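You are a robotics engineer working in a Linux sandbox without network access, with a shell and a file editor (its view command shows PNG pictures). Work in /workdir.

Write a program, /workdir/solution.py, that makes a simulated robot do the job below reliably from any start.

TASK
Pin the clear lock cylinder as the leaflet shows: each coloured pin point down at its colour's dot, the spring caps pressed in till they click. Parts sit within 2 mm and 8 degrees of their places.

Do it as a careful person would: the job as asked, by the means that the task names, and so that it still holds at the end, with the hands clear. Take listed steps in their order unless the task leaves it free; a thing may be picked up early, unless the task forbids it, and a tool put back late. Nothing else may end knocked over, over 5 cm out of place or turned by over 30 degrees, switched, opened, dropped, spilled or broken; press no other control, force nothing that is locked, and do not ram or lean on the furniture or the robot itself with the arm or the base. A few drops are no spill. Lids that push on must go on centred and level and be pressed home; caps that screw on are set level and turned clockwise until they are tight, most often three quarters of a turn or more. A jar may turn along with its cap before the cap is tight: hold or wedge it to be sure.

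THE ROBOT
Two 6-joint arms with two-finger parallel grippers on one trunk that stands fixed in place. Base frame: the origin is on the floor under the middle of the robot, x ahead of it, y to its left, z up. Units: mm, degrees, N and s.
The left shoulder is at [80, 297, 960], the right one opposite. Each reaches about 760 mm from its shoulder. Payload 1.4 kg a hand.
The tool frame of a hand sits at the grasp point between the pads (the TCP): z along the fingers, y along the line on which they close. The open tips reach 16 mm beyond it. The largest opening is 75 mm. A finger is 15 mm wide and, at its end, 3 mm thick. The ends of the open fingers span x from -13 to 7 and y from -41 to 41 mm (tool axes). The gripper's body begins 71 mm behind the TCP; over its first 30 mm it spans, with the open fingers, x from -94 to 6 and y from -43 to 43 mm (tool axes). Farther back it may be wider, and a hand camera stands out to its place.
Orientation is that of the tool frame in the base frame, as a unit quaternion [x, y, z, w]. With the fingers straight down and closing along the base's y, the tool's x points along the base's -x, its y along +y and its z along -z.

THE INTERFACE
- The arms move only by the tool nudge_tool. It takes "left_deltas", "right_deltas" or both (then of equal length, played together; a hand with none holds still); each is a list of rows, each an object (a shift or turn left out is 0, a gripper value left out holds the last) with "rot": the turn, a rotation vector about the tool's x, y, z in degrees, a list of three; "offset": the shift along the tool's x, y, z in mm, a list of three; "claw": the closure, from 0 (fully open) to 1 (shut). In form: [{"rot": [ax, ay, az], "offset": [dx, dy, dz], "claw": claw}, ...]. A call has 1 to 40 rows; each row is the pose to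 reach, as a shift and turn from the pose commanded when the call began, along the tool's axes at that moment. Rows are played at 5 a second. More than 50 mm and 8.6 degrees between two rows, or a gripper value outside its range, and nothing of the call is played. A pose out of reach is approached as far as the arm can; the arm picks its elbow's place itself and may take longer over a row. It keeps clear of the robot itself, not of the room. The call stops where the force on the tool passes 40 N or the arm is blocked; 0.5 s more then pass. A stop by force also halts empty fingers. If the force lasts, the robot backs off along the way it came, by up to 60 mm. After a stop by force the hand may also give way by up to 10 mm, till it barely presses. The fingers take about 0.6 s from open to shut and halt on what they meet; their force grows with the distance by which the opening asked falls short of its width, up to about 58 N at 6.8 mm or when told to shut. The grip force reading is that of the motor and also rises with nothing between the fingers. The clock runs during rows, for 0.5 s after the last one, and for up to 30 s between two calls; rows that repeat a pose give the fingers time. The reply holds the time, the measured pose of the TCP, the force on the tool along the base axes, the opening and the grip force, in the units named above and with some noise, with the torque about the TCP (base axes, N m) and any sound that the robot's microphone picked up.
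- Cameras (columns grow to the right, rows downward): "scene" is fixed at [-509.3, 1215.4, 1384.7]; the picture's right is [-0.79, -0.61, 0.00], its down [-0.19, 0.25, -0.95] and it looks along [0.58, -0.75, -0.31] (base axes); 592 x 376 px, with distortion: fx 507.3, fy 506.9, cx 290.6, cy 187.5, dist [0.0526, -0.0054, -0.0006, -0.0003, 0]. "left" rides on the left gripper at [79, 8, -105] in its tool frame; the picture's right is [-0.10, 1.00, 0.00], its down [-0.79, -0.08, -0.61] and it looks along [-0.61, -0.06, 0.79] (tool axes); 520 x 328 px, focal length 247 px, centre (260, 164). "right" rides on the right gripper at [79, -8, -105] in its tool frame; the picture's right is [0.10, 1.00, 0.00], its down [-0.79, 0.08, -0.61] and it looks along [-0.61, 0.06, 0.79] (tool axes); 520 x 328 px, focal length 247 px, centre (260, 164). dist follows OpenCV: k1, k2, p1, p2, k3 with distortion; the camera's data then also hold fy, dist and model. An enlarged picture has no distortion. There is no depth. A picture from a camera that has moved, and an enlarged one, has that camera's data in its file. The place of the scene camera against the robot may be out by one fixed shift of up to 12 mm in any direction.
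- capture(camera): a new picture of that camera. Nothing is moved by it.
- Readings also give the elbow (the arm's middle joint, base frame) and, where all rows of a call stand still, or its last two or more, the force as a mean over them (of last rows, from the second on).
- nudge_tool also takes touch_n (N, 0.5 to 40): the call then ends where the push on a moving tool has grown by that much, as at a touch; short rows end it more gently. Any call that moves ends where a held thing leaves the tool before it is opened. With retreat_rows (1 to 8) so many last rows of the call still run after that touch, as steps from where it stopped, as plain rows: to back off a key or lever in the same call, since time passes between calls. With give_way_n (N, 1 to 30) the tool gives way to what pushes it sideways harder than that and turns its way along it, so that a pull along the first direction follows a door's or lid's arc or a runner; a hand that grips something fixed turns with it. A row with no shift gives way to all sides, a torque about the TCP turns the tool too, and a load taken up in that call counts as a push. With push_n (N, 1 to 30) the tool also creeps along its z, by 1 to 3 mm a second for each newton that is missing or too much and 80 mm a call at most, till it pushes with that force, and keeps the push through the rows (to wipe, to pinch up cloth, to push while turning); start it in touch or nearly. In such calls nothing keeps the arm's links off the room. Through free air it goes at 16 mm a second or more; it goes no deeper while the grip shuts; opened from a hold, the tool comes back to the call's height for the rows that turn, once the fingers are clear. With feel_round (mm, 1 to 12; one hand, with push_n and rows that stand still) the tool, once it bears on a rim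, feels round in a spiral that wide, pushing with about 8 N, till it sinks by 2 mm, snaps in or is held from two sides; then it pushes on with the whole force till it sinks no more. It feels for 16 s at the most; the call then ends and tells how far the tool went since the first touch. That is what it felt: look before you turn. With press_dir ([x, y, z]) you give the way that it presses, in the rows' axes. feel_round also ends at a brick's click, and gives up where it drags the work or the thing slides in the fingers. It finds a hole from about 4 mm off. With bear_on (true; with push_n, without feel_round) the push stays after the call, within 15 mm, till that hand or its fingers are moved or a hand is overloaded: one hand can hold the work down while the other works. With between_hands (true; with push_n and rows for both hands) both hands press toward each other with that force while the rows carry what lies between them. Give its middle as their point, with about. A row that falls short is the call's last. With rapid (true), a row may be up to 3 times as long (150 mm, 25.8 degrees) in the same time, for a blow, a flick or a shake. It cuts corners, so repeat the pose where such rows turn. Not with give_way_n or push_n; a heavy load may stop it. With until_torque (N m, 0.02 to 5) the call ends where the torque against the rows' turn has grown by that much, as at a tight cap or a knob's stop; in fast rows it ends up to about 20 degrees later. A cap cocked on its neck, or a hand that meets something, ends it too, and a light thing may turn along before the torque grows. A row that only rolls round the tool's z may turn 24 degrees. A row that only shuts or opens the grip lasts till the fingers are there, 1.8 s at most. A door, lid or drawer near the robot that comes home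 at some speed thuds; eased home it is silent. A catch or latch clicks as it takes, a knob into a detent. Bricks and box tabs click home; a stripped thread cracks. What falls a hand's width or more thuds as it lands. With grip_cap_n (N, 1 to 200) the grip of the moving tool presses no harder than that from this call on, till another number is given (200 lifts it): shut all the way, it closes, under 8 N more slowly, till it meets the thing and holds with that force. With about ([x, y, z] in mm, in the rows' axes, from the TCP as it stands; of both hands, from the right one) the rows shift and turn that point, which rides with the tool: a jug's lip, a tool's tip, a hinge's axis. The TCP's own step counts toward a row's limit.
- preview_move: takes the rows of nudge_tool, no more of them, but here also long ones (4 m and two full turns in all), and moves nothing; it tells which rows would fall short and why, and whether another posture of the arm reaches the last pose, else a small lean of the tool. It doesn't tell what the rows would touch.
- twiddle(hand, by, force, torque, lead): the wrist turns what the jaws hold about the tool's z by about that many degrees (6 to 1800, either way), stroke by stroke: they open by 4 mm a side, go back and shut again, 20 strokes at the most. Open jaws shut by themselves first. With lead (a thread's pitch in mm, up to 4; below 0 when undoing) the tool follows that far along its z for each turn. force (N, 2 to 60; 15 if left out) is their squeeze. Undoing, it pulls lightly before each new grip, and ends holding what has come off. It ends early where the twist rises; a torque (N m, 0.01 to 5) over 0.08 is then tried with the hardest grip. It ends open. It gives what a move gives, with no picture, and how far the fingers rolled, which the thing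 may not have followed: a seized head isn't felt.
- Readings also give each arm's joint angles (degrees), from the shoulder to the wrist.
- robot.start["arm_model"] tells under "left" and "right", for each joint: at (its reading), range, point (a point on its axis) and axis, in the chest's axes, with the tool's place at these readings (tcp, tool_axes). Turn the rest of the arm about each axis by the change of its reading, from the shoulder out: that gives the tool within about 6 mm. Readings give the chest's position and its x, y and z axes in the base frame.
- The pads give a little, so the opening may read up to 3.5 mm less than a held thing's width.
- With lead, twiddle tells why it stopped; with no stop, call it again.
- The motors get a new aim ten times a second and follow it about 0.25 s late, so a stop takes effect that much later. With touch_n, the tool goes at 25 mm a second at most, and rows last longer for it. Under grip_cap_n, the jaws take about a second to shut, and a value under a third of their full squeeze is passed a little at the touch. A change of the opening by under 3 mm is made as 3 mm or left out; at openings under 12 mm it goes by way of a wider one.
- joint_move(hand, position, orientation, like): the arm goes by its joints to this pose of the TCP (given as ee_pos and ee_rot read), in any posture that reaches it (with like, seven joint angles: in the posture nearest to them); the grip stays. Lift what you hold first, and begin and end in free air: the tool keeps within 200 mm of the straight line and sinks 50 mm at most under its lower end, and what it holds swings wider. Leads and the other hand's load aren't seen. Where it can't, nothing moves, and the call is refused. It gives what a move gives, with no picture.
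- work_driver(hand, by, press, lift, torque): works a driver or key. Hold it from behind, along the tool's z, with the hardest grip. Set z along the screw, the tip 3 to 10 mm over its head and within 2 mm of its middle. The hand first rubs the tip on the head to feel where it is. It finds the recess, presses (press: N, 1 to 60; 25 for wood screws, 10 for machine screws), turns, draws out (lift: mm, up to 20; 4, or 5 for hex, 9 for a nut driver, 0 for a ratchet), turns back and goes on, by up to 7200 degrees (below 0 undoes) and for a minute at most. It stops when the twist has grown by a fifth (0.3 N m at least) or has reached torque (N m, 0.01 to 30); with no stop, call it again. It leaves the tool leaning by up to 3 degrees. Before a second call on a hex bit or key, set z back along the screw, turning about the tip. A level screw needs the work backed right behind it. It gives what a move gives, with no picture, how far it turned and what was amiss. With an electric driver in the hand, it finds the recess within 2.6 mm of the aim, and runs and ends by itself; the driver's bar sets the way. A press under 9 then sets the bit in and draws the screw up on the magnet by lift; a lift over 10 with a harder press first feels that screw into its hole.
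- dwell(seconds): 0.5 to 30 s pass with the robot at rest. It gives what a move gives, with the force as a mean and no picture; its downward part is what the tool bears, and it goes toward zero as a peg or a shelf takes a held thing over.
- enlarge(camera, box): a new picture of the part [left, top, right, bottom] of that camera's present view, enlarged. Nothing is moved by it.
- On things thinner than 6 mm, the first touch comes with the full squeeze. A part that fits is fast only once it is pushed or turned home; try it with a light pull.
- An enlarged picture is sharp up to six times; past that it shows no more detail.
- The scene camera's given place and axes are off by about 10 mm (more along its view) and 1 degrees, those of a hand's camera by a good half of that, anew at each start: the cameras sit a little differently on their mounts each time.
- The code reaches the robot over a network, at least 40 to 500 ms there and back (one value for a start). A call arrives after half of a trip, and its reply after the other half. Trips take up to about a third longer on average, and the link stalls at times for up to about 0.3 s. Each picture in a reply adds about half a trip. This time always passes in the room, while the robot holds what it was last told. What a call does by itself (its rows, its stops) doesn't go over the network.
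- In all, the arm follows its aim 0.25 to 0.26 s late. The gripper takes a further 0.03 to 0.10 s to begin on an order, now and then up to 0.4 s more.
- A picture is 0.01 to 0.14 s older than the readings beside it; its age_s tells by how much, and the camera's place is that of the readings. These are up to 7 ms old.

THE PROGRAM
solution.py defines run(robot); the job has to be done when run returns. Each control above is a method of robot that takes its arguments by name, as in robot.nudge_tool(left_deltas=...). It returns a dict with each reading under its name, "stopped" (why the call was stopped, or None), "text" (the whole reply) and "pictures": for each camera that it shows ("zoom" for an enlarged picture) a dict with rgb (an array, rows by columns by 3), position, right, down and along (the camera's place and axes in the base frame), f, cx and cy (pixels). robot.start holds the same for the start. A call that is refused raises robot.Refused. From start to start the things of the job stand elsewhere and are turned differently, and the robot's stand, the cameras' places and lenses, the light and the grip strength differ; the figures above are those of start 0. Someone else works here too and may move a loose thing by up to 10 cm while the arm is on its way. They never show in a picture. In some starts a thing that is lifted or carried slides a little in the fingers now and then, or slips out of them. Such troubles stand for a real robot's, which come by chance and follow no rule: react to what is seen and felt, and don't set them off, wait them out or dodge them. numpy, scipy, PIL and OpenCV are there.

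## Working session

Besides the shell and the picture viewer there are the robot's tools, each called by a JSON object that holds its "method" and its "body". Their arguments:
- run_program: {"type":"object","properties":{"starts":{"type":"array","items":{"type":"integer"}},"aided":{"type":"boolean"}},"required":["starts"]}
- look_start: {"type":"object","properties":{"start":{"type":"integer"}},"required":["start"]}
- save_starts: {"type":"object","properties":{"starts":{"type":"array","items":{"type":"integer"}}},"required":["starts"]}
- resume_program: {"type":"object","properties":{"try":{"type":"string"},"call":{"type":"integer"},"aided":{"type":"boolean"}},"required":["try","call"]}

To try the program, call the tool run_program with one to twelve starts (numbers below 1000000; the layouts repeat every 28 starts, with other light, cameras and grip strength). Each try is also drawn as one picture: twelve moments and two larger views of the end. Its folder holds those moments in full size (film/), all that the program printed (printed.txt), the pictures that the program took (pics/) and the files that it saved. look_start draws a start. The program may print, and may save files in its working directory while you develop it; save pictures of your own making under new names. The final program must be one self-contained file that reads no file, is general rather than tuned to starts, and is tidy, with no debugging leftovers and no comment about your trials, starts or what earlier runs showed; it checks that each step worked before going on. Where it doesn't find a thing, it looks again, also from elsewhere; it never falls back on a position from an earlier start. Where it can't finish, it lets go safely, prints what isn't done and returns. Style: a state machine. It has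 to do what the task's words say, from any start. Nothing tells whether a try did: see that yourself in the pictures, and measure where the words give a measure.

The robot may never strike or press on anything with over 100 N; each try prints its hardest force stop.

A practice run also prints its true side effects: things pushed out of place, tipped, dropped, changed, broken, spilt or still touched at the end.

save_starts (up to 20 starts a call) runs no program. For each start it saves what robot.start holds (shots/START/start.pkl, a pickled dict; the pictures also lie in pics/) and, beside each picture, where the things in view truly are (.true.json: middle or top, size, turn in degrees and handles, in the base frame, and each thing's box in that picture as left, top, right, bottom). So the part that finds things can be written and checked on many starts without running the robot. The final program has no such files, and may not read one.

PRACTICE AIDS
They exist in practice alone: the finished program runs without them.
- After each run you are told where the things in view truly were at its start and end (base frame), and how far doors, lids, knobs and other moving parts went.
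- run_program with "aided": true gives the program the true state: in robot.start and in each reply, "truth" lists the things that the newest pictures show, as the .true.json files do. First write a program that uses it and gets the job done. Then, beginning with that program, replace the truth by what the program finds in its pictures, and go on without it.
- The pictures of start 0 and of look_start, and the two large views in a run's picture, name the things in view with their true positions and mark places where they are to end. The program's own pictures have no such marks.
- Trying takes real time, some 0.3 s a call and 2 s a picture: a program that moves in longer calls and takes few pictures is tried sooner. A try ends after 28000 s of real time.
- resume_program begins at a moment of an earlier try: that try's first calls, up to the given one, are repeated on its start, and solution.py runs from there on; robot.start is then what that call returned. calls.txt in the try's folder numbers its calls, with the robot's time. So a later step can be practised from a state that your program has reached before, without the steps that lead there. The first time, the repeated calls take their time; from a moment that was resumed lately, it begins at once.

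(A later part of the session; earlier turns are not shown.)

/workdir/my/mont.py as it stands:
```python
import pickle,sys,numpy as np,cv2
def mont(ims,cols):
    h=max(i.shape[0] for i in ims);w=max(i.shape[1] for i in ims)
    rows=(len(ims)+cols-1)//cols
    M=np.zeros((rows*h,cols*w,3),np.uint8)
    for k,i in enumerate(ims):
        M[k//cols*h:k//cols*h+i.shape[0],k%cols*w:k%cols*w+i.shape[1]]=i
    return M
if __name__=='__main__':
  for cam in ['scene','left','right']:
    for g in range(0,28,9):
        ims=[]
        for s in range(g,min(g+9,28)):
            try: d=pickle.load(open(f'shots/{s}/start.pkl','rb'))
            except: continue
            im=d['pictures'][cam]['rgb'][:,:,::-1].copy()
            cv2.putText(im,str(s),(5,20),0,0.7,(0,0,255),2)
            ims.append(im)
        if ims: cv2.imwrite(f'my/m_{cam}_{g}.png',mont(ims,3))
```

```bash
cd /workdir; cat src/g_plan.py src/dev.py
```

```text
# ---------------------------------------------------------------- choosing grips and viewpoints

Grip = collections.namedtuple('Grip', 'frame width cost')
Stand = collections.namedtuple('Stand', 'cost tool gap')
Plan = collections.namedtuple('Plan', 'cost arm grip pick site')
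EASY, HOPELESS = 14, 70                     # costs of plans


def pinch(axes, on_part, on_pads):
    """The tool's pose that brings a point between the pads to a point of the part."""
    return pose(axes, np.subtract(on_part, axes @ on_pads))


@functools.cache
def grips(kind):
    """The ways to hold a part, as tool poses in its frame."""
    found, level = [], ALONG_BORE.T
    if kind == 'core':
        for tilt, lean in itertools.product(range(0, 60, 10), range(-40, 41, 8)):
            cost = abs(tilt - 35) / 20 + abs(lean) / 20
            found += [Grip(pinch(level @ attitude(way, tilt, lean), z * EZ, (-3, 0, 2)), width, cost + extra)
                      for way, z, width, extra in ((90, 140, 56, 1), (90, 144, 56, 3),
                                                   (90, 85, 49.4, 0), (-90, 75, 49.4, 0))]
    elif kind == 'key':
        found += [Grip(pinch(level @ attitude(90, tilt), BOW - 4 * EZ, (-3, 0, 2)), 2 * KEY_HALF,
                       abs(tilt - 35) / 20) for tilt in range(20, 61, 5)]
        for slant, tilt, deep in itertools.product((30, 35, 40), range(15, 55, 5), (8, 10)):
            axes = level @ attitude(0, tilt, slant)
            shoulder = ((0, 12.3, KEY_SHOULDER) - BOW) @ axes[:, 1]
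            found.append(Grip(pinch(axes, BOW + (shoulder - BOW_R) / 2 * axes[:, 1], (0, 0, deep)),
                              shoulder + BOW_R, deep / 2 + abs(tilt - 25) / 20))
    else:
        top, width = PROFILES[kind][-1][0], 2 * PROFILES[kind][-2][1]
        ways = [(tilt, 0, top - down, width, (5 - min(down, 5))**2 / 5 + abs(tilt - 25) / 25)
                for tilt in range(-110, 151, 5) for down in (1, 3, 5, 8)[:4 - (kind == 'cap')]]
        ways += [(0, lean, top / 2, top, 3) for lean in (-90, 90)]
        if kind == 'cap':
            ways += [(side * tilt, 0, z, 10.2, 2) for side in (-1, 1) for tilt in (70, 90, 110) for z in (7, 12)]
        else:
            ways += [(tilt, lean, top - 3, width + 4, abs(lean) / 2)
                     for tilt in range(30, 61, 5) for lean in (-40, -30, -20, 20, 30, 40)]
        found += [Grip(pinch(attitude(0, tilt, lean), z * EZ, (1, 0, 9 + shallow)), across, cost + shallow)
                  for tilt, lean, z, across, cost in ways for shallow in (0, 2, 4)]
    return found


SPINS = np.array([pose(turn([0, 0, a])) for a in range(0, 360, 10)])


class Site:
    """Where a part is taken or let go: its poses there (one will do), and the way in and out."""

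    def __init__(self, name, frames, approach, costs=0, chamber=None):
        self.name, self.frames, self.approach = name, np.array(frames), np.array(approach)
        self.costs, self.chamber = np.array(costs), chamber
        self.stands = {}

    def tools(self, arm, holds):
        """The tool's poses, and what they cost, for each of a stack of holds on the part."""
        tools, costs = self.frames @ holds[:, None], self.costs
        if self.name == 'chamber':
            sink = sink_of(holds)[:, None]
            tools[..., 2, 3] -= sink
            costs = costs + np.where(sink > 5, (10 - sink)**2 / 3, np.inf)
        return tools, costs + posture_cost(arm, tools, self.approach)

    def stand(self, arm, grip, rods):
        """The best pose and opening of the hand here, for one grip."""
        key = arm, grip.frame.tobytes()
        if key not in self.stands:
            (tools,), (costs,) = self.tools(arm, grip.frame[None])
            self.stands[key] = best_stand(tools, costs, self.approach, grip.width, rods)
        return self.stands[key]


def mouth_of(chamber):
    return Lock.to_kit((LOCK_X, CHAMBERS[chamber], LOCK_TOP))


def seat_of(kind, short=0):
    """The pose of core or key when it is so many millimetres short of home."""
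    return Lock.frame @ pose(ALONG_BORE, SEATED[kind] - short * EY)


def chamber_site(k):
    return Site('chamber', shifted(SPINS, mouth_of(k)), 24 * EZ, chamber=k)


def bore_site(kind):
    return Site('bore', [seat_of(kind, short) for short in (6, 14)],
                (TRAVEL[kind] + 8) * seat_of(kind)[:3, 2], (0, 1))


def site_of(part):
    """The place where a part is; a driver may be taken by either end."""
    if not part.small:
        return Site('mat', [part.frame], 45 * EZ)
    ways = [part] + [part.reversed()] * (part.kind == 'driver')
    return Site('mat', np.vstack([way.frame @ SPINS for way in ways]), 30 * EZ)


def free_places(kind, rods, count, rng):
    """Poses in which a part could lie on the mat with room all round it, its grips facing up."""
    spots = rng.uniform((BOARD[0] + 45, BOARD[2] + 45, 0), (BOARD[1] - 45, BOARD[3] - 45, 0), (3000, 3))
    middles, axes = resting(kind, spots, rng.uniform(-np.pi, np.pi, len(spots)), 1)
    length, radius = PROFILES[kind][-1]
    line = middles[:, None] + np.linspace(-.5, .5, 7)[:, None] * length * axes[:, None]
    line[..., 2] = MAT_Z + radius + 8
    room = clearance(np.dstack([line, np.zeros(line.shape[:2])]), rods, FIXTURES[:-1], far=50)
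    free = (room > radius + 12) & (terrain(line) == MAT_Z).all(1)
    frames = np.array([Part.at(kind, *place).frame for place in zip(middles[free], axes[free][:count])])
    return frames.reshape(-1, 4, 4) @ pose(turn(-90 * EZ * (kind != 'core')))


def reach_of(grip):
    """How far a small part that stands upright reaches below the fingers."""
    balls = carried(grip, hand_balls(0)[:16])
    return (balls[..., 2] - balls[..., 3]).min(-1)


def sink_of(grip):
    """How deep into a hole the part is taken before it is let go."""
    return np.minimum(reach_of(grip) - 1.5, 10)


def posture_cost(arm, tools, approach):
    """For a stack of poses, each reached by a straight approach: infinite where out of reach."""
    cost = 0
    for share in (0, 1):
        q = arm.solve(shifted(tools, share * approach))
        room = np.minimum(joint_room(q), np.nan_to_num(q[..., 2] - 22) / 2)
        cost = cost + np.where(room > 3, np.maximum(14 - room, 0)**2 / 30
                               + (q[..., 4] / 40)**2 + (q[..., 5] / 90)**2, np.inf)
    return cost


def opened(tools, by):
    """Poses raised so that the lower finger, opened by so much, is no lower than when shut."""
    tools = tools.copy()
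    tools[..., 2, 3] += by / 2 * np.abs(tools[..., 2, 1])
    return tools


def best_stand(tools, costs, approach, width, rods):
    """The cheapest of the tool's poses once crowding is counted, with the opening to use."""
    hopeful = np.argsort(costs)[:min(40, np.isfinite(costs).sum())]
    best = Stand(np.inf, None, None)
    for spare, extra in ((10, 0), (6, 3)) if width else ((0, 0),):
        if len(hopeful) and costs.min() + extra < best.cost:
            gap, there = min(width + spare, FULL_GAP), opened(tools[hopeful], spare * (width < 45))
            sweep = np.array([shifted(there, share * approach) for share in (0, .3, 1)])
            room = clearance(carried(sweep, hand_balls(gap)), rods, far=6).min(0)
            total = costs[hopeful] + extra + np.interp(room, (-.81, -.8, .5, 1.5, 3, 5), (1e9, 40, 13, 6, 2, 0))
            if total.min() < min(best.cost, 1e3):
                best = Stand(total.min(), tools[hopeful[total.argmin()]], gap)
    return best


def best_plan(arms, kind, source, target, rods, limit):
    """The cheapest way to take a part from site to site, if there is one under the limit."""
    options, best = grips(kind), None
    holds, own = np.array([grip.frame for grip in options]), np.array([grip.cost for grip in options])
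    first, second = (np.array([site.tools(arm, holds)[1].min(1) for arm in arms]) for site in (source, target))
    least = own + first + second
    for which, k in zip(*np.unravel_index(np.argsort(least, None), least.shape)):
        if least[which, k] >= limit - .5:
            break
        arm, grip = arms[which], options[k]
        pick = source.stand(arm, grip, rods)
        if grip.cost + pick.cost + second[which, k] < limit:
            cost = grip.cost + pick.cost + target.stand(arm, grip, rods).cost
            if cost < limit:
                best, limit = Plan(cost, arm, grip, pick, target), cost
    return best


def relay_plan(arms, kind, source, target, rods, limit, rng):
    """A plan to lay a part down where it can be taken better; its cost is that of both legs."""
    best = None
    for attempt in range(40):
        stops = Site('mat', free_places(kind, rods, 4 + 80 // (1 + attempt), rng), source.approach)
        onward = best_plan([arms[attempt % 2]], kind, stops, target, rods, min(limit, 25))
        if onward:
            stop = site_of(Part(kind, onward.pick.tool @ inv(onward.grip.frame)))
            first = best_plan(arms, kind, source, stop, rods, limit - onward.cost)
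            if first:
                limit = first.cost + onward.cost
                best = first._replace(cost=limit)
        if best and best.cost < 3 * attempt + 12:
            break
    return best


def best_touch(arms, point, way, rods):
    """An arm, a tool pose and a point of the shut fingers with which to press on a point."""
    if way[2]:
        pad, choices = (1.7, 0, FINGER_TIP), itertools.product(range(-60, 61, 10), range(-10, 50, 5), [0])
    else:
        pad, choices = (-1, 4, 8), itertools.product((-15, 0, 15), range(0, 55, 5), range(0, 30, 5))
    choices = np.array(list(choices))
    tools = np.array([pinch(attitude(*choice), point, pad) for choice in choices])
    stands = {arm: best_stand(tools, posture_cost(arm, tools, -15 * way) + np.abs(choices) @ (.02, .06, .05),
                              -15 * way, 0, rods) for arm in arms}
    arm = min(arms, key=lambda arm: stands[arm].cost + 3 * (arm is not arms[0]))
    if stands[arm].tool is None:
        raise Trouble('no hand can press there')
    return arm, stands[arm].tool, np.array(pad)


@functools.cache
def glances():
    """Tool axes, each with a direction in the picture's free half and a share of the distance."""
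    draws = np.random.default_rng(0).uniform((-170, -30, -45, -.6, -.42, .9),
                                             (170, 80, 45, .6, -.2, 1.5), (5000, 6))
    return (np.array([attitude(*draw[:3]) for draw in draws]),
            unit(np.c_[draws[:, 3:5], np.ones(len(draws))]), draws[:, 5])


def viewpoint(arm, point, distance, fault, rods, room=18):
    """Joint readings from which the camera sees a point; fault(eyes) rates the camera's places."""
    axes, sights, shares = glances()
    eyes = point - np.einsum('nij,nj->ni', axes @ arm.lens[:3, :3], sights) * shares[:, None] * distance
    tools = np.tile(np.eye(4), (len(axes), 1, 1))
    tools[:, :3, :3], tools[:, :3, 3] = axes, eyes - axes @ arm.lens[:3, 3]
    q = arm.solve(tools)
    cost = fault(eyes) + 20 * shares + np.abs(q - arm.q).max(1) / 12 + (q[:, 4] / 25)**2
    fit = (joint_room(q) > 5) & (q[:, 2] > 35) & (q[:, 2] < 150) & (tools[:, 2, 3] > 70)
    order = np.nonzero(fit)[0][np.argsort(cost[fit])]
    for some in np.array_split(order, 1 + len(order) // 40) if len(order) else []:
        free = clearance(carried(tools[some], hand_balls(arm.gap)), rods, far=room + 1) > room
        if free.any():
            return q[some[free.argmax()]]
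    raise Trouble(f'the {arm.name} camera finds no place to look from')


def vantages(arms, spots, weights, count, rng):
    """Arms and joint readings from which, taken together, the spots are seen best from above."""
    options = []
    for arm in arms:
        draws = rng.uniform((-140, -30, -20, -230, -480), (140, 15, 20, 50, 480), (2500, 5))
        tools = np.array([pose(attitude(*draw[:3]), (*draw[3:], 180)) for draw in draws])
        q = arm.solve(tools)
        view = copy.deepcopy(arm.wide)
        view.hide([apply(inv(arm.lens), hull) for hull in hand_hulls(0, 4)])
        for k in np.nonzero((joint_room(q) > 5) & (q[:, 2] > 40) & (q[:, 2] < 140))[0]:
            view.camera = tools[k] @ arm.lens
            seen = view.shows(view.project(spots), 15) & ~screened(spots, view.eye, [RACK_BLOCK])
            options.append((arm, q[k], view.eye, seen * unit(view.eye - spots)[:, 2]**4))
    chosen = []
    for _ in range(count):
        best = max(options, key=lambda option: weights @ option[3])
        weights = weights * (1 - .6 * best[3])
        options = [option for option in options if norm(option[2] - best[2]) > 90]
        chosen.append(best)
    return [option[:2] for option in sorted(chosen, key=lambda o: (o[0].name, o[1][5] > 0, o[2][1]))]
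# ---- development harness (not part of the final program)
import sys as _sys, pickle as _pk, time as _tm, os as _os, traceback as _tb
np.set_printoptions(precision=2,suppress=True,linewidth=220)
cv2.setNumThreads(1)
class Rec:
    def __init__(s,robot):
        s._r=robot;s.start=robot.start;s.Refused=robot.Refused;s.n=0;s.truth=robot.start.get('truth');s._f=open('log.pk','wb');s.t=0;s.views=[];s.TR={};s._v=open('views.pk','wb')
        _pk.dump(('start',{},robot.start),s._f)
    def __getattr__(s,name):
        if name.startswith('_'): raise AttributeError(name)
        def f(**k):
            s.n+=1
            try: r=getattr(s._r,name)(**k)
            except s.Refused as e: print('#%d REFUSED'%s.n,name,e);raise
            s.truth=r.get('truth',s.truth);s.t=r.get('time',s.t)
            for t in r.get('truth') or []: s.TR[t['name'],tuple(t['centre'])]=dict(t,n=s.n)
            _pk.dump((name,k,{**r,'pictures':{}}),s._f)
            if r['stopped'] or 'short by' in r['text']: print('#%d STOP'%s.n,r['stopped'],[l for l in r['text'].split('\n') if 'short' in l])
            for l in r['text'].split('\n'):
                if 'sound' in l or 'heard' in l: print('#%d'%s.n,l)
            return r
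        return f
def dev(main):
    def run(robot):
        out=_sys.stdout;_sys.stdout=open('out.txt','w',buffering=1);t=_tm.time();global R;R=Rec(robot)
        try: main(R)
        except Exception: _tb.print_exc(file=_sys.stdout);print('CRASH',_tb.format_exc()[-80:],file=out)
        while R.views: _flush()
        print('calls',R.n,'real %.0f cpu %.0f'%(_tm.time()-t,_tm.process_time()));R._f.close();_sys.stdout=out
    return run
def D(*a): print('#%d'%R.n,*[round(float(x),2) if isinstance(x,(float,np.floating)) else x for x in a])
def save(name,obj): _pk.dump(obj,open(name+'.pkl','wb'))
def vd(v): return dict(v.__dict__)
def _st(a): return {k:(vd(v) if k=='wide' else (v.kind,v.frame) if k=='held' and v else v) for k,v in a.__dict__.items() if k not in('robot','other')}
def ckpt(name,arms,extra=None): save('ck_'+name,([_st(a) for a in arms],extra,R.n));D('CKPT',name)
def restore(path):
    st,extra,R.n=_pk.load(open(path,'rb'));arms=[]
    for d in st:
        a=Arm.__new__(Arm);a.__dict__.update(d);a.robot=R;w=View.__new__(View);w.__dict__.update(d['wide']);a.wide=w;a.__dict__.pop('droop',None);a.held=None if d['held'] is None else Part(*d['held']);a.note(a.reply);arms.append(a)
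    arms[0].other,arms[1].other=arms[::-1]
    return arms,extra
def draw(name,views,parts):
    ims=[]
    for v in views:
        im=v.rgb[:,:,::-1].copy()
        for p in parts:
            P=apply(p.frame,p.edges(apply(inv(p.frame),v.eye))[:,0]);px=v.project(P)
            for q in px[v.shows(px)]: cv2.circle(im,tuple(np.rint(q*16).astype(int).tolist()),10,(0,255,0),-1,cv2.LINE_AA,4)
        ims.append(im[::-1,::-1])
    cv2.imwrite('d_%03d_%s.jpg'%(R.n,name),np.hstack(ims))
_vo=Arm.view_of
def _view_of(self,picture):
    v=_vo(self,picture);R.views.append((R.n,self.name,self.gap,v))
    while len(R.views)>8: _flush()
    return v
def _flush():
    n,name,gap,v=R.views.pop(0);d=vd(v);d.update(n=n,arm=name,gap=gap,rgb=cv2.imencode('.png',v.rgb,[cv2.IMWRITE_PNG_COMPRESSION,1])[1],free=cv2.imencode('.png',v.free)[1]);_pk.dump(d,R._v);R._v.flush()
Arm.view_of=_view_of
_loc=Arm.locate
def _locate(self,*a,**k):
    b=self.tool();ok=_loc(self,*a,**k);D('  loc',self.name,'OK' if ok else 'FAIL',self.match,-self.miss(b,(0,0,10))[:3].round(1),'lock',np.r_[(Lock.to_kit(LOCK_MIDDLE)-LOCK_MIDDLE)[:2],turn_of(Lock.frame)[2]].round(1));return ok
Arm.locate=_locate
# ---- job logging and checkpoints
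import io as _io
class _P(_pk.Pickler):
    def persistent_id(s,o):
        if isinstance(o,Rec): return 'R'
        if isinstance(o,type) and globals().get(o.__name__) is o and o.__name__ in('Arm','View','Part','Site','Grip','Stand','Plan','Job'): return o.__name__
class _U(_pk.Unpickler):
    def persistent_load(s,i): return globals().get(i)
def jload(path):
    j,n,name,Lock.frame=_U(open(path,'rb')).load()
    return j,n,name
def resume(d,n):
    import glob
    j,R.n,name=jload(sorted(glob.glob('/workdir/runs/%s/ck/%04d_*'%(d,n)))[0]);D('RESUMED',d,name);return j,getattr(j,name)
def _pd(p): return '%s(%.1f,%.1f,%.1f %s)'%(p.kind,*p.middle,'h%d t%d'%(heading(p.axis),angle(p.axis,EZ)) if p.small else turn_of(p.frame[:3,:3]@ALONG_BORE.T).round(1))
def _state(name):
    f=getattr(Job,name)
    def g(self):
        _os.makedirs('ck',exist_ok=True);R.k=R.__dict__.get('k',0)+1
        with open('ck/%04d_%03d_%s'%(R.n,R.k,name),'wb') as o: _P(o).dump((self,R.n,name,Lock.frame))
        D('==',name,'t=%.0f'%R.t);r=f(self)
        if name=='choose' and r==self.approach:
            p=self.plan;D('PLAN',_pd(self.part),p.arm.name,p.site.name,p.site.chamber,'cost',p.cost,p.grip.cost,p.pick.cost,'w',p.grip.width,p.pick.gap,'z',p.grip.frame[:3,2].round(2),p.arm.solve(p.pick.tool).round())
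        if name=='survey': D('LOOSE',dict(self.missing()),' '.join(map(_pd,self.loose)))
        if name=='read_dots': D(self.dots)
        return r
    setattr(Job,name,g)
for _n in 'wake survey read_dots choose approach grasp carry lay_down slide_in push_home drop_in press inspect recover finish straighten tamp shove'.split():
    if hasattr(Job,_n): _state(_n)
_fit=Part.fit
def _fit2(self,views,spread,*a,**k):
    p,sh=_fit(self,views,spread,*a,**k)
    if views[0].size[0]<1000:
        d=inv(self.frame)@p.frame;D('  fit',sh,_pd(p),'d',(p.middle-self.middle).round(1),turn_of(d).round(1))
    return p,sh
Part.fit=_fit2
_cf=confirm
def confirm(part,views,rods):
    p=_cf(part,views,rods);draw('pre_'+part.kind+('' if p else '_FAIL'),views,[p or part])
    if p and p.small: D('  discord',discord(views,p.kind,p.middle[None],p.axis))
    return p
_fh=fit_in_hand
def fit_in_hand(held,tool,views):
    p=_fh(held,tool,views);draw('hand_'+held.kind+('' if p else '_FAIL'),views,[Part(held.kind,tool@(p or held).frame)]);return p
def _mv(name):
    f=getattr(Arm,name)
    def g(self,*a,**k):
        r=f(self,*a,**k)
        if self.knows_fingers:
            if self.held: p=self.load();w=('tip',p.tip.round(1),(np.degrees(p.axis[:2]) if p.small else turn_of(p.frame[:3,:3]@ALONG_BORE.T)).round(1))
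            else: w=('pad',apply(self.tool(),(0,0,12)).round(1))
            if name in('trim','glide') and not self.held: w+=('miss',self.miss(a[0],(0,0,12)).round(1))
            D('   ',name,*w,'F',self.reply[self.name+'_ft_force'],'gap',self.gap)
        return r
    setattr(Arm,name,g)
for _n in('glide','trim','lean','grip'): _mv(_n)
_dc=dot_colours
def dot_colours(v):
    r=_dc(v);D('dots',r);return r
_sel=select
def select(c,wanted,known,least):
    r=_sel(c,wanted,known,least);D('SELECT',dict(wanted),least,' '.join('%s%d'%(p.kind[:3],100*s) for s,p in sorted(c,key=lambda e:-e[0]) if p in r));return r
```

```bash
cd /workdir; cat src/b_edges.py; cat my/ed.py my/b.sh my/s.sh my/o.sh ex/full.py; ls runs | tail -20
```

```text
# ---------------------------------------------------------------- pictures and edge fitting


class View:
    """One picture, with the camera's pose and the pixels that the hand hides."""

    def __init__(self, picture, camera=None, hidden=()):
        self.rgb = picture['rgb']
        self.f = picture['f']
        self.centre = np.array([picture['cx'], picture['cy']]) - .5
        self.size = np.array(self.rgb.shape[1::-1])
        self.camera = camera
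        self.free = np.ones(self.rgb.shape[:2], np.uint8)
        self.hide(hidden)

    def hide(self, bodies):
        for body in bodies:
            hull = cv2.convexHull(np.clip(self.pixels(body), -2e4, 2e4).astype(np.int32))
            cv2.fillConvexPoly(self.free, hull, 0)

    @property
    def eye(self):
        return self.camera[:3, 3]

    def smooth(self):
        return cv2.GaussianBlur(self.rgb.astype(np.float32), (0, 0), .8)

    def pixels(self, local):
        return local[..., :2] / np.maximum(local[..., 2:], 1) * self.f + self.centre

    def project(self, points):
        return self.pixels((np.asarray(points) - self.eye) @ self.camera[:3, :3])

    def ray(self, pixel):
        flat = (np.asarray(pixel, float) - self.centre) / self.f
        return unit(np.concatenate([flat, np.ones_like(flat[..., :1])], -1) @ self.camera[:3, :3].T)

    def at_height(self, pixel, z):
        ray = self.ray(pixel)
        return self.eye + ray * ((z - self.eye[2]) / np.minimum(ray[..., 2], -1e-3))[..., None]

    def scale(self, point):
        """Pixels to the millimetre at a point."""
        return self.f / np.maximum((np.asarray(point) - self.eye) @ self.camera[:3, 2], 1)

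    def shows(self, pixel, margin=3):
        inside = ((pixel > margin) & (pixel < self.size - 1 - margin)).all(-1)
        index = np.clip(pixel, 0, self.size - 1).astype(int)
        return inside & (self.free[index[..., 1], index[..., 0]] > 0)


def joined(upper, lower):
    """Two pictures put together with their exposures matched, rows and columns swapped."""
    gain = np.sqrt(np.median((upper[-2:] + 1.) / (lower[:2] + 1.)))
    whole = np.clip(np.vstack([upper / gain, lower * gain]), 0, 255).astype(np.uint8)
    return np.ascontiguousarray(whole.swapaxes(0, 1))


def sample(image, pixels):
    pixels = np.asarray(pixels, np.float32)
    flat = pixels.reshape(-1, 2)
    padded = np.resize(flat, (len(flat) // 512 + 1, 512, 2))
    values = cv2.remap(image, padded, None, cv2.INTER_LINEAR, borderMode=cv2.BORDER_REPLICATE)
    values = values.reshape(-1, *image.shape[2:])[:len(flat)]
    return values.reshape(*pixels.shape[:-1], *image.shape[2:])


def behind(points, eye, boxes):
    """Which points a box (low corner, high corner) hides from the eye."""
    boxes = np.asarray(boxes, float)
    way = (eye - points)[:, None] + 1e-9
    a = (boxes[:, :3] + .3 - points[:, None]) / way
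    b = (boxes[:, 3:] - .3 - points[:, None]) / way
    near, far = np.minimum(a, b).max(2), np.maximum(a, b).min(2)
    return ((near < far) & (far > 0) & (near < 1)).any(1)


def behind_rods(points, eye, rods):
    """Which points a rod (middle, axis, half length, radius) hides from the eye."""
    if not len(rods):
        return np.zeros(len(points), bool)
    middle, axis, half, radius = map(np.array, zip(*rods))
    start, way = eye - middle, points - eye
    level, climb = (start * axis).sum(1), way @ axis.T + 1e-9
    a = (way**2).sum(1)[:, None] - climb**2
    b = way @ start.T - climb * level
    root = np.sqrt(np.maximum(b**2 - a * ((start**2).sum(1) - level**2 - radius**2), 0))
    ends = (-half - level) / climb, (half - level) / climb
    near = np.maximum((-b - root) / a, np.minimum(*ends))
    far = np.minimum((root - b) / a, np.maximum(*ends))
    return ((near < far) & (far > 0) & (near < 1)).any(1)


class Edges:
    """Points on a model's edges: place, tangent, brighter side and the two faces' normals."""

    def __init__(self):
        self.rows = np.zeros((0, 5, 3))

    def add(self, points, tangents, faces, bright=(0, 0, 0)):
        new = np.stack(np.broadcast_arrays(points, unit(tangents), bright, faces[0], faces[-1]), 1)
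        self.rows = np.concatenate([self.rows, new])

    def line(self, a, b, count, faces, bright=(0, 0, 0)):
        points = np.linspace(a, b, count + 2)[1:-1]
        self.add(points, np.subtract(b, a), faces, bright)

    def circle(self, middle, radius, normal, count, outside=0):
        a = np.arange(count)[:, None] * 2 * np.pi / count
        u = unit(np.cross(normal, (.3, .5, .8)))
        out = np.cos(a) * u + np.sin(a) * np.cross(normal, u)
        self.add(middle + radius * out, np.cross(normal, out), [normal], outside * out)

    def box(self, box, spacing, outside=0, uprights=0):
        x0, y0, _, x1, y1, z = box
        corners, sides = [(x0, y0), (x1, y0), (x1, y1), (x0, y1)], [-EY, EX, EY, -EX]
        for i in range(4):
            a, b = np.array([*corners[i], z]), np.array([*corners[i - 3], z])
            self.line(a, b, max(1, int(norm(a - b) / spacing)), [EZ, sides[i]], outside * sides[i])
            if uprights:
                self.line([*corners[i], MAT_Z + 5], a, uprights, [sides[i - 1], sides[i]])

    def facing(self, eye):
        toward = eye - self.rows[:, :1]
        return self.rows[((toward * self.rows[:, 3:]).sum(2) > 0).any(1), :3]


def screened(points, eye, boxes=(*HOLDER_BLOCKS, RACK_BLOCK, *POSTS)):
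    """Which points the lock or the board's fixtures hide from the eye."""
    housing = PLINTH, TOWER, block(LOCK_X, 40, 28, 63, 76)
    return behind(points, eye, boxes) | behind(Lock.from_kit(points), Lock.from_kit(eye), housing)


def board_edges():
    edges = Edges()
    edges.box((BOARD[0] + 2, BOARD[2] + 2, 0, BOARD[1] - 2, BOARD[3] - 2, MAT_Z), 12, 1)
    for box in HOLDER_BLOCKS:
        edges.box(box, 8, -1)
    for box in [RACK_BLOCK, *POSTS]:
        edges.box(box, 8, -1, 3)
    for x, y in HOLDERS:
        edges.circle((x, y, HOLDER_Z), 6.3, EZ, 10, 1)
    for x, y in RACK:
        edges.circle((x, y, RACK_Z), 6.2, EZ, 8, 1)
    return edges


def lock_edges():
    edges = Edges()
    edges.box(PLINTH, 12)
    edges.box(TOWER, 6)
    for y in CHAMBERS:
        edges.circle((DOT_X, y, DOT_Z), 5, EZ, 12, -1)
        edges.circle((LOCK_X, y, LOCK_TOP), 6.45, EZ, 12)
    arc = np.radians(np.arange(5, 65, 9))[:, None]
    for x, side in ((TOWER[0], -EX), (TOWER[3], EX)):
        edges.line((x, LOCK_FRONT, LOCK_TOP - 2), (x, LOCK_BACK, LOCK_TOP - 2), 20, [side])
        out = np.cos(arc) * side + np.sin(arc) * EZ
        for y, end in ((LOCK_FRONT, -EY), (LOCK_BACK, EY)):
            foot, top = np.array([x, y, 92]), np.array([x, y, LOCK_TOP])
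            edges.line(foot, top, 7, [end, side])
            edges.line(foot - 1.6 * end, top - 1.6 * end, 7, [-end, side])
            edges.add((LOCK_X, y, BORE_Z) + 34 * out, np.cross(EY, out), [end, out])
            edges.line((LOCK_X, y, 23) + 34 * side, (LOCK_X, y, BORE_Z) + 34 * side, 6, [end])
    for y, end in ((LOCK_FRONT, -EY), (LOCK_BACK, EY)):
        edges.circle((LOCK_X, y, BORE_Z), BORE_R, end, 24)
    return edges


BOARD_EDGES, LOCK_EDGES = board_edges(), lock_edges()


class Trace:
    """A rigid model's edges in one view. place(x) takes them into the camera's frame."""

    STEP = .5

    def __init__(self, view, image, rows, place, x):
        self.view, self.place = view, place
        frame = place(x)
        at = view.pixels(apply(frame, rows[:, 0]))
        seen = view.shows(at)
        rows, self.at = rows[seen], at[seen]
        self.points = rows[:, 0]
        along = unit(view.pixels(apply(frame, rows[:, 0] + .1 * rows[:, 1])) - self.at)
        self.across, self.along = along[:, ::-1] * (1, -1), along
        bright = view.pixels(apply(frame, rows[:, 0] + .1 * rows[:, 2])) - self.at
        self.sign = np.sign((bright * self.across).sum(1)) * rows[:, 2].any(1)
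        self.slopes = np.stack([self.offsets(x + .01 * e) / .01 for e in np.eye(len(x))], 1)
        self.image = image

    def offsets(self, x):
        moved = self.view.pixels(apply(self.place(x), self.points))
        return ((moved - self.at) * self.across).sum(1)

    def contrast(self, reach):
        """Edge strength across each point, from -reach to reach pixels."""
        steps = np.arange(-reach - self.STEP, reach + 1.1 * self.STEP, self.STEP)
        line = self.at[:, None] + self.across[:, None] * steps[:, None]
        values = sum(sample(self.image, line + k * self.along[:, None]) for k in (-1.2, 0, 1.2)) / 3
        strength = norm(values[:, 2:] - values[:, :-2])
        rising = values[:, 2:].max(2) - values[:, :-2].max(2)
        return strength * np.where(rising * self.sign[:, None] < 0, .1, 1)


def best_guess(contrast, slopes, spread, reach, draws=500):
    """Searches the prior for the step that lays most points on edges."""
    rng = np.random.default_rng(0)
    ridge = np.maximum(contrast - .7 * cv2.blur(contrast, (17, 1)), 0)
    reward = (ridge / (ridge + 5)).astype(np.float32)
    pick = rng.permutation(len(slopes))[:260]
    reward, slopes = reward[pick], slopes[pick]
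    root, rows = np.linalg.cholesky(spread), np.arange(len(pick))
    best = np.zeros((1, len(spread)))
    for width in (1, .5, .25, .12):
        tries = best[rng.integers(len(best), size=draws)]
        tries = np.vstack([best, tries + width * rng.normal(size=tries.shape)])
        blurred = cv2.GaussianBlur(reward, (0, 1), max(1, width * reach * .3), sigmaY=.1)
        index = np.rint((tries @ root.T @ slopes.T + reach) / Trace.STEP).astype(int)
        within = (index >= 0) & (index < reward.shape[1])
        score = (blurred[rows, np.clip(index, 0, reward.shape[1] - 1)] * within).mean(1)
        best = tries[np.argsort(.002 * (tries**2).sum(1) - score)[:12]]
    return root @ best[0]


def nearest_edges(contrast, reach):
    """For each point the offset of its edge and how much that edge counts."""
    steps = np.arange(contrast.shape[1]) * Trace.STEP - reach
    left, middle, right = contrast[:, :-2], contrast[:, 1:-1], contrast[:, 2:]
    merit = np.sqrt(middle) * (middle >= left) * (middle > right) * np.exp(-(steps[1:-1] / reach)**2)
    rows, peak = np.arange(len(contrast)), merit.argmax(1)
    a, b, c = left[rows, peak], middle[rows, peak], right[rows, peak]
    fine = np.clip(.5 * (a - c) / np.minimum(a - 2 * b + c, -1e-6), -1, 1)
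    return steps[peak + 1] + Trace.STEP * fine, np.clip((b - 3) / 10, 0, 1) * (merit.max(1) > 0)


def fit_edges(views, outline, place, spread, search=True, slack=.7):
    """Fits a model to edges in the views.

    x is the model's unknown step, with prior covariance spread; place(x, view) is the model's
    pose in the view's camera and outline(eye, x, view) its edges as seen from there.
    Returns x, the information that the pictures gave, and the share of points on edges.
    """
    x, images = np.zeros(len(spread)), [view.smooth() for view in views]

    def trace():
        traces = [Trace(view, image, outline(inv(place(x, view))[:3, 3], x, view),
                        lambda step, view=view: place(step, view), x)
                  for view, image in zip(views, images)]
        return traces, np.concatenate([t.slopes for t in traces])

    traces, slopes = trace()
    if len(slopes) < 12:
        return x, np.zeros_like(spread), 0.
    doubt = np.percentile(np.sqrt((slopes @ spread * slopes).sum(1)), 80)
    if search and doubt > .8:
        reach = int(np.clip(3 * doubt, 3, 30))
        x = best_guess(np.concatenate([t.contrast(reach) for t in traces]), slopes, spread, reach)
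    for reach in (4, 3, 2, 2):
        traces, slopes = trace()
        if len(slopes) < 12:
            return x, np.zeros_like(spread), 0.
        miss, trust = nearest_edges(np.concatenate([t.contrast(reach) for t in traces]), reach)
        step = np.zeros_like(x)
        for _ in range(3):
            left = miss - slopes @ step
            weight = trust / (1 + (left / (.5 * reach * slack))**2)**2 / slack**2
            information = slopes.T @ (slopes * weight[:, None])
            step = np.linalg.solve(information + inv(spread),
                                   slopes.T @ (weight * miss) - inv(spread) @ x)
        x = x + step
    return x, information, float(np.mean(np.sqrt(trust) * (np.abs(left) < 1.2 * slack)))


def fit_camera(views, camera, spread, rods=(), slip=.3):
    """Corrects a camera's pose by those edges of board and lock that the rods don't hide.

    The lock may have slid by about slip mm. Returns what fit_edges does, and the lock's frame.
    """
    of_lock = [copy.copy(view) for view in views]

    def model(x, view):
        return Lock.slid(*x[6:]) if view in of_lock else pose()

    def place(x, view):
        return inv(camera @ twist(x[:6])) @ model(x, view)

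    def outline(eye, x, view):
        rows = (LOCK_EDGES if view in of_lock else BOARD_EDGES).facing(eye)
        rows = rows[view.shows(view.pixels(apply(place(x, view), rows[:, 0])))]
        points, eye = apply(model(x, view), rows[:, 0]), apply(model(x, view), eye)
        return rows[~screened(points, eye) & ~behind_rods(points, eye, rods)]

    sliding = np.diag([slip, slip, slip / 2])**2
    x, both, share = fit_edges(views + of_lock, outline, place, block_diag(spread, sliding))
    information = both[:6, :6] - both[:6, 6:] @ np.linalg.solve(both[6:, 6:] + inv(sliding), both[6:, :6])
    return x[:6], information, share, Lock.slid(*x[6:])


def round_spots(view):
    """Small ellipses in a picture: column, row, long diameter, and whether dark inside."""
    value = cv2.resize(view.smooth().max(2), None, fx=2, fy=2, interpolation=cv2.INTER_CUBIC)
    found = []
    for level in range(50, 240, 18):
        contours, nesting = cv2.findContours((value > level).astype(np.uint8), cv2.RETR_CCOMP,
                                             cv2.CHAIN_APPROX_NONE)
        for k, contour in enumerate(contours):
            if not 18 < len(contour) < 200:
                continue
            middle, axes, slant = cv2.fitEllipse(contour)
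            if not 4 < min(axes) > max(axes) / 4:
                continue
            radii = norm((contour[:, 0] - middle) @ turn([0, 0, slant])[:2, :2] * 2 / axes)
            if np.abs(radii - 1).max() * min(axes) < 2.4:
                found.append((*(np.array(middle) - .5) / 2, max(axes) / 2, nesting[0, k, 3] >= 0))
    found, spots = np.array(found).reshape(-1, 4), []
    while len(found):
        same = norm(found[:, :2] - found[0, :2]) < 2
        if same.sum() > 1:
            spots.append(np.median(found[same], 0))
        found = found[~same]
    return np.array(spots).reshape(-1, 4)


MARKS = np.array([(x, y, HOLDER_Z) for x, y in HOLDERS] + [(x, y, RACK_Z) for x, y in RACK]
                 + [(DOT_X, y, DOT_Z) for y in CHAMBERS], float)
MARK_IS_HOLE = MARKS[:, 0] != DOT_X


def find_kit(view):
    """The camera's pose from the kit's holes and dots, given only its rough height and slope."""
    spots, guesses = round_spots(view), {}
    alike = (spots[:, 3:] == MARK_IS_HOLE)
    loose = np.diag(1 / np.array([30, 30, 30, 4, 4, 4.])**2)
    for spot, mark in zip(*np.nonzero(alike)):
        start = shifted(view.camera, MARKS[mark] - view.at_height(spots[spot, :2], MARKS[mark, 2]))
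        if not 7 < spots[spot, 2] * apply(inv(start), MARKS[mark])[2] / view.f < 18:
            continue
        x = np.zeros(6)
        for reach in (8, 8, 6, 4, 2):
            at, *moved = [view.pixels(apply(inv(start @ twist(x + .01 * e)), MARKS))
                          for e in np.eye(7, 6, -1)]
            i, j = np.nonzero(alike & (norm(spots[:, None, :2] - at) < reach))
            if len(i) < 3:
                break
            slopes = ((np.stack(moved, -1) - at[..., None]) / .01)[j].reshape(-1, 6)
            x = x + np.linalg.solve(slopes.T @ slopes + loose,
                                    slopes.T @ (spots[i, :2] - at[j]).ravel() - loose @ x)
        if len(i) >= 7:
            guesses[tuple(i), tuple(j)] = start @ twist(x)
    best, best_share = None, .45
    for pairs in sorted(guesses, key=lambda pairs: -len(pairs[0]))[:4]:
        x, _, share, _ = fit_camera([view], guesses[pairs], np.diag([2, 2, 2, .4, .4, .4])**2)
        if share > best_share:
            best, best_share = guesses[pairs] @ twist(x), share
    return best
def ed(f,*pairs):
    f='/workdir/src/'+f if '/' not in f else f
    s=open(f).read()
    for a,b in zip(pairs[::2],pairs[1::2]):
        if isinstance(a,tuple):
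            i=s.index(a[0]);j=len(s) if a[1] is None else s.index(a[1],i);s=s[:i]+b+s[j:]
        else:
            assert s.count(a)==1,(f,s.count(a),a)
            s=s.replace(a,b)
    open(f,'w').write(s)
#!/bin/bash
# b.sh ex/file.py ... : builds a development solution.py
cd /workdir
( for f in src/[a-h]_*.py src/dev.py "$@"; do cat $f; echo; echo; done ) > solution.py && python3 -m py_compile solution.py
#!/bin/bash
for d in /workdir/runs/$1_start*; do echo "== $(basename $d) $(tail -1 $d/out.txt)"; awk '/^#[0-9]+/{n=$1} /Setback|Not done|pinned|STOP|REFUSED|Error|heard: [^s]/{print n, substr($0,1,150)}' $d/out.txt; done
#!/bin/bash
# o.sh run from to [width]
awk -v a=$2 -v b=$3 '/^#[0-9]+/{n=substr($1,2)+0} n>=a&&n<=b' /workdir/runs/$1/out.txt | cut -c1-${4:-170} | sed 's/  */ /g'
MOST_SETBACKS=6
@dev
def run(robot):
    j=Job(robot);j.run(j.wake)
026_start18
026_start19
026_start20
026_start21
026_start22
026_start23
027_start24
027_start25
027_start26
027_start27
028_start12
028_start13
029_start12
029_start13
029_start2
029_start8
030_start12
030_start13
030_start2
030_start8
```

```bash
cd /workdir; cat my/lib.py my/m.py my/st.py; my/s.sh 030; ls -la --time-style=full-iso runs/030_start*/out.txt; ls runs/030_start13 | grep cap; df -h /workdir | tail -1; du -sh runs
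```

```text
import sys,os,pickle,glob,json,time
sys.path.insert(0,'/workdir/my')
from mont import mont
for _f in sorted(glob.glob('/workdir/src/[a-h]_*.py')):
    exec(compile(open(_f).read(),_f,'exec'))
np.set_printoptions(precision=2,suppress=True,linewidth=220)
def mkview(d):
    v=View.__new__(View);v.__dict__.update(d);return v
def load(p): return pickle.load(open(p,'rb'))
def canvas(v,s=2): return cv2.resize(v.rgb[:,:,::-1].copy(),None,fx=s,fy=s,interpolation=cv2.INTER_CUBIC)
def dots(im,px,s=2,col=(0,255,0),r=1):
    for p in px:
        if np.abs(p).max()<1e4: cv2.circle(im,tuple(np.rint(((p+.5)*s-.5)*16).astype(int).tolist()),int(r*16),col,-1,cv2.LINE_AA,4)
def show(ims,cols,name='a'): cv2.imwrite('/workdir/my/%s.png'%name,mont(ims,cols))
def logs(d):
    f=open(d+'/log.pk','rb');o=[]
    while True:
        try:o.append(pickle.load(f))
        except Exception:return o
def ortho(views,o,u,w,ur,wr,s=4,step=10,gam=1):
    U,W=np.meshgrid(np.arange(ur[0],ur[1],1/s),np.arange(wr[1],wr[0],-1/s));P=np.array(o)+U[...,None]*u+W[...,None]*w
    im=np.zeros((*U.shape,3),np.uint8)
    for v in views:
        px=v.project(P);m=v.shows(px,0);im[m]=sample(v.rgb,px)[m][:,::-1]
    im=(255*(im/255.)**gam).astype(np.uint8)
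    for a in range(-500,500,step):
        for b in range(-500,500,step):
            if ur[0]<=a<ur[1] and wr[0]<b<=wr[1]: cv2.drawMarker(im,(int((a-ur[0])*s),int((wr[1]-b)*s)),(255,255,0),0,4)
        if ur[0]<=a<ur[1]: cv2.putText(im,str(a),(int((a-ur[0])*s)-8,10),0,.33,(255,100,0))
        if wr[0]<a<=wr[1]: cv2.putText(im,str(a),(0,int((wr[1]-a)*s)+3),0,.33,(255,100,0))
    return im
def overlay(v,parts,s=1,r=.7):
    im=canvas(v,s)
    for p in parts:
        rows=p.edges(apply(inv(p.frame),v.eye));P=apply(p.frame,rows[:,0]);P=P[~behind(P,v.eye,SCREENS)];dots(im,v.project(P),s,r=r)
    return im
def moves(d):
    Lg=logs(d);rb=type('R',(),dict(start=Lg[0][2]));A={n:Arm(rb,n) for n in('left','right')};out=dict(left=[],right=[])
    for i,(name,k,r) in enumerate(Lg):
        if name=='joint_move': a=A[k['hand']];a.aim=a.q;a.note(r)
        if name=='nudge_tool':
            for h,a in A.items():
                if h+'_deltas' in k:
                    aims=np.array([a.aim]+[inverse(forward(a.aim)@pose(turn(w['rot']),w['offset'])) for w in k[h+'_deltas']]);q0=a.q;a.aim=aims[-1];a.note(r)
                    out[h].append(dict(n=i,aims=aims,q0=q0,q=a.q,r=r))
    return out
def getarms(path):
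    st,extra,n=load(path);arms=[]
    for d in st:
        a=Arm.__new__(Arm);a.__dict__.update(d);a.wide=mkview(d['wide']);a.__dict__.pop('droop',None);a.held=None if d['held'] is None else Part(*d['held']);a.note(a.reply);arms.append(a)
    arms[0].other,arms[1].other=arms[::-1]
    for a in arms: a.robot=type('R',(),dict(start=load('/workdir/shots/0/start.pkl')))
    return arms,extra
def views(d,lo=0,hi=1e9):
    f=open(d+'/views.pk','rb');o=[]
    while True:
        try:x=pickle.load(f)
        except Exception:return o
        if x['n']>hi: return o
        if x['n']>=lo: x['rgb']=cv2.imdecode(x['rgb'],1);x['free']=cv2.imdecode(x['free'],0);o.append(mkview(x))
def survey(k):
    d='/workdir/sur/%d'%k
    c='/workdir/sur/c%d.pkl'%k
    if not os.path.exists(c):
        pickle.dump([v.__dict__ for v in views(d) if v.size[0]>1000],open(c,'wb'))
    V=[mkview(x) for x in load(c)]
    return V,truth(k)
def truth(k):
    T={}
    for t in load('/workdir/sur/%d/ck_sur.pkl'%k)[1]: T[t['name'],tuple(t['centre'])]=t
    for f in glob.glob('/workdir/shots/%d/pics/*.true.json'%k)+glob.glob('/workdir/shots/%d/*.true.json'%k):
        J=json.load(open(f));J=J if isinstance(J,list) else J.get('things',[])
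        for t in J:
            if 'centre' in t and not any(t['name']==n and norm(np.subtract(c,t['centre']))<4 for n,c in T): T[t['name'],tuple(t['centre'])]=t
    T=list(T.values());key=[t for t in T if 'giant' in t['name']][0]
    o=np.array([key['centre'][0]-82,key['centre'][1]+181,740])
    kind=lambda n:{'cylinder':'core','giant':'key','spring':'cap'}.get(n.split()[0],n.split()[0])
    return [dict(t,at=np.array(t['centre'])-o,kind=kind(t['name'])) for t in T]
def crop(v,P,span=50,n=100):
    w=unit(P-v.eye);r=unit(np.cross(w,EZ) if abs(w[2])<.999 else EX);d=np.cross(w,r)
    g=(np.arange(n)-n/2+.5)*span/n;G=P+g[None,:,None]*r+g[:,None,None]*d
    return sample(v.rgb,v.project(G))[:,:,::-1].copy()
def world(k):
    arms,_=getarms('/workdir/sur/%d/ck_sur.pkl'%k)
    P=[Part(kind,f) for s,kind,f in load('/workdir/sur/w%d.pkl'%k)]
    if k==11:
        P=[p for p in P if norm(p.middle-(-171,62,12))>5]+[Part.at('cap',(-163,58,15),unit([-.75,.5,-.41]))]
    return arms,P
import sys,cv2,glob
sys.path.insert(0,'/workdir/my')
from mont import mont
# m.py out cols scale files...
out,cols,sc=sys.argv[1],int(sys.argv[2]),float(sys.argv[3])
ims=[]
for f in sys.argv[4:]:
    im=cv2.imread(f)
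    if sc!=1: im=cv2.resize(im,None,fx=sc,fy=sc,interpolation=cv2.INTER_AREA if sc<1 else cv2.INTER_CUBIC)
    cv2.putText(im,f.split('/')[-1][:-4],(3,13),0,0.45,(0,0,255),1)
    ims.append(im)
cv2.imwrite('/workdir/my/'+out+'.png',mont(ims,cols))
import sys,re,glob
for d in sorted(sum((glob.glob('/workdir/runs/%s*'%a) for a in sys.argv[1:]),[])):
    out=[];state=None;cur=None
    for l in open(d+'/out.txt'):
        m=re.match(r'#(\d+) == (\w+)',l)
        if m:
            state=m[2]
            if state in('drop_in','slide_in') and cur is not None: cur.append(' @%s:'%m[1])
            if state=='press' and cur is not None: cur.append(' P')
            continue
        m=re.match(r'#\d+ PLAN (\w+)\((.*?)\) (\w+) (\w+).* z \[(.*?)\]',l)
        if m:
            import numpy as np
            z=[float(x) for x in m[5].split()];cur=['%s%s%s%d'%(m[1][:3],'>' if m[4]=='mat' else '',m[3][0].upper(),round(np.degrees(np.arctan2(z[0],-z[2]))))];out.append(cur)
        if cur is None: continue
        if state in('drop_in','slide_in','press'):
            if ' trim ' in l: cur.append('t')
            if ' lean ' in l: cur.append('~')
        if 'Setback' in l: cur.append('!')
    print(d.split('/')[-1],' | '.join(''.join(c) for c in out))
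== 030_start12 calls 285 real 514 cpu 56
#231 #231 STOP None ["left hand out of reach, approached as far as the arm can: row 5 (row 5: the arm would meet the robot's body; short by 5.0 mm and 0.0 
#233 #233 STOP None ["left hand out of reach, approached as far as the arm can: row 1 (row 1: the arm would meet the robot's body; short by 8.0 mm and 1.0 
#235 Setback: the fingers missed the green
#241 #241 STOP None ["left hand out of reach, approached as far as the arm can: row 4 (row 4: the arm would meet the robot's body; short by 5.0 mm and 0.0 
#243 #243 STOP None ["left hand out of reach, approached as far as the arm can: row 1 (row 1: the arm would meet the robot's body; short by 9.0 mm and 0.0 
#245 Setback: the fingers missed the green
#251 #251 STOP None ["left hand out of reach, approached as far as the arm can: row 5 (row 5: the arm would meet the robot's body; short by 7.0 mm and 0.0 
#253 #253 STOP None ["left hand out of reach, approached as far as the arm can: row 1 (row 1: the arm would meet the robot's body; short by 11.0 mm and 1.0
#255 Setback: the fingers missed the green
#261 #261 STOP None ["left hand out of reach, approached as far as the arm can: row 4 (row 4: the arm would meet the robot's body; short by 4.0 mm and 0.0 
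#263 #263 STOP None ["left hand out of reach, approached as far as the arm can: row 1 (row 1: the arm would meet the robot's body; short by 9.0 mm and 1.0 
#265 Setback: the fingers missed the green
#271 #271 STOP None ["left hand out of reach, approached as far as the arm can: row 4 (row 4: the arm would meet the robot's body; short by 5.0 mm and 0.0 
#273 #273 STOP None ["left hand out of reach, approached as far as the arm can: row 1 (row 1: the arm would meet the robot's body; short by 7.0 mm and 0.0 
#275 Setback: the fingers missed the green
#281 #281 STOP None ["left hand out of reach, approached as far as the arm can: row 4 (row 4: the arm would meet the robot's body; short by 4.0 mm and 0.0 
#283 #283 STOP None ["left hand out of reach, approached as far as the arm can: row 1 (row 1: the arm would meet the robot's body; short by 7.0 mm and 1.0 
#285 Setback: the fingers missed the green
#285 Not done: chamber 1 lacks its key pin; chamber 2 lacks its key pin; chamber 3 lacks its key pin; chamber 4 lacks its key pin; chamber 5 lacks its driv
== 030_start13 calls 778 real 1526 cpu 87
#604 Setback: the cap does not go into its chamber
#614 Setback: the cap lies otherwise than was thought
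#728 Setback: a cap did not click
#745 Setback: a cap did not click
#762 Setback: a cap did not click
#778 Setback: a cap did not click
#778 Not done: chamber 1 lacks its spring cap; chamber 2 lacks its spring cap; chamber 3 lacks its spring cap; chamber 4 lacks its spring cap; chamber 5 la
== 030_start2 calls 708 real 1533 cpu 158
#446 Setback: the fingers missed the cap
#451 Setback: the cap is not where it was seen
#651 Setback: the cap is not where it was seen
#707 The cylinder is pinned.
== 030_start8 calls 644 real 1121 cpu 101
#643 The cylinder is pinned.
-rw-r--r-- 1 agent agent 20925 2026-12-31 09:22:02.368565323 +0000 runs/030_start12/out.txt
-rw-r--r-- 1 agent agent 50547 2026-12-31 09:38:54.528616555 +0000 runs/030_start13/out.txt
-rw-r--r-- 1 agent agent 45585 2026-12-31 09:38:59.924602513 +0000 runs/030_start2/out.txt
-rw-r--r-- 1 agent agent 41861 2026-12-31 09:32:09.584587516 +0000 runs/030_start8/out.txt
d_431_pre_cap.jpg
d_439_hand_cap.jpg
d_451_hand_cap.jpg
d_455_hand_cap.jpg
d_459_hand_cap.jpg
d_471_hand_cap.jpg
d_475_hand_cap.jpg
d_487_hand_cap.jpg
d_499_hand_cap.jpg
d_510_hand_cap.jpg
d_521_hand_cap.jpg
d_525_hand_cap.jpg
d_529_hand_cap.jpg
d_533_hand_cap.jpg
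d_544_hand_cap.jpg
d_556_hand_cap.jpg
d_568_hand_cap.jpg
d_580_hand_cap.jpg
d_592_hand_cap.jpg
d_604_hand_cap.jpg
d_607_hand_cap.jpg
d_614_pre_cap.jpg
d_619_pre_cap.jpg
d_631_hand_cap.jpg
d_643_hand_cap.jpg
d_655_hand_cap.jpg
d_659_hand_cap.jpg
d_671_hand_cap.jpg
d_681_hand_cap.jpg
d_693_hand_cap.jpg
d_705_hand_cap.jpg
/dev/vda        252G  5.7G   76G   7% /
3.4G	runs
```

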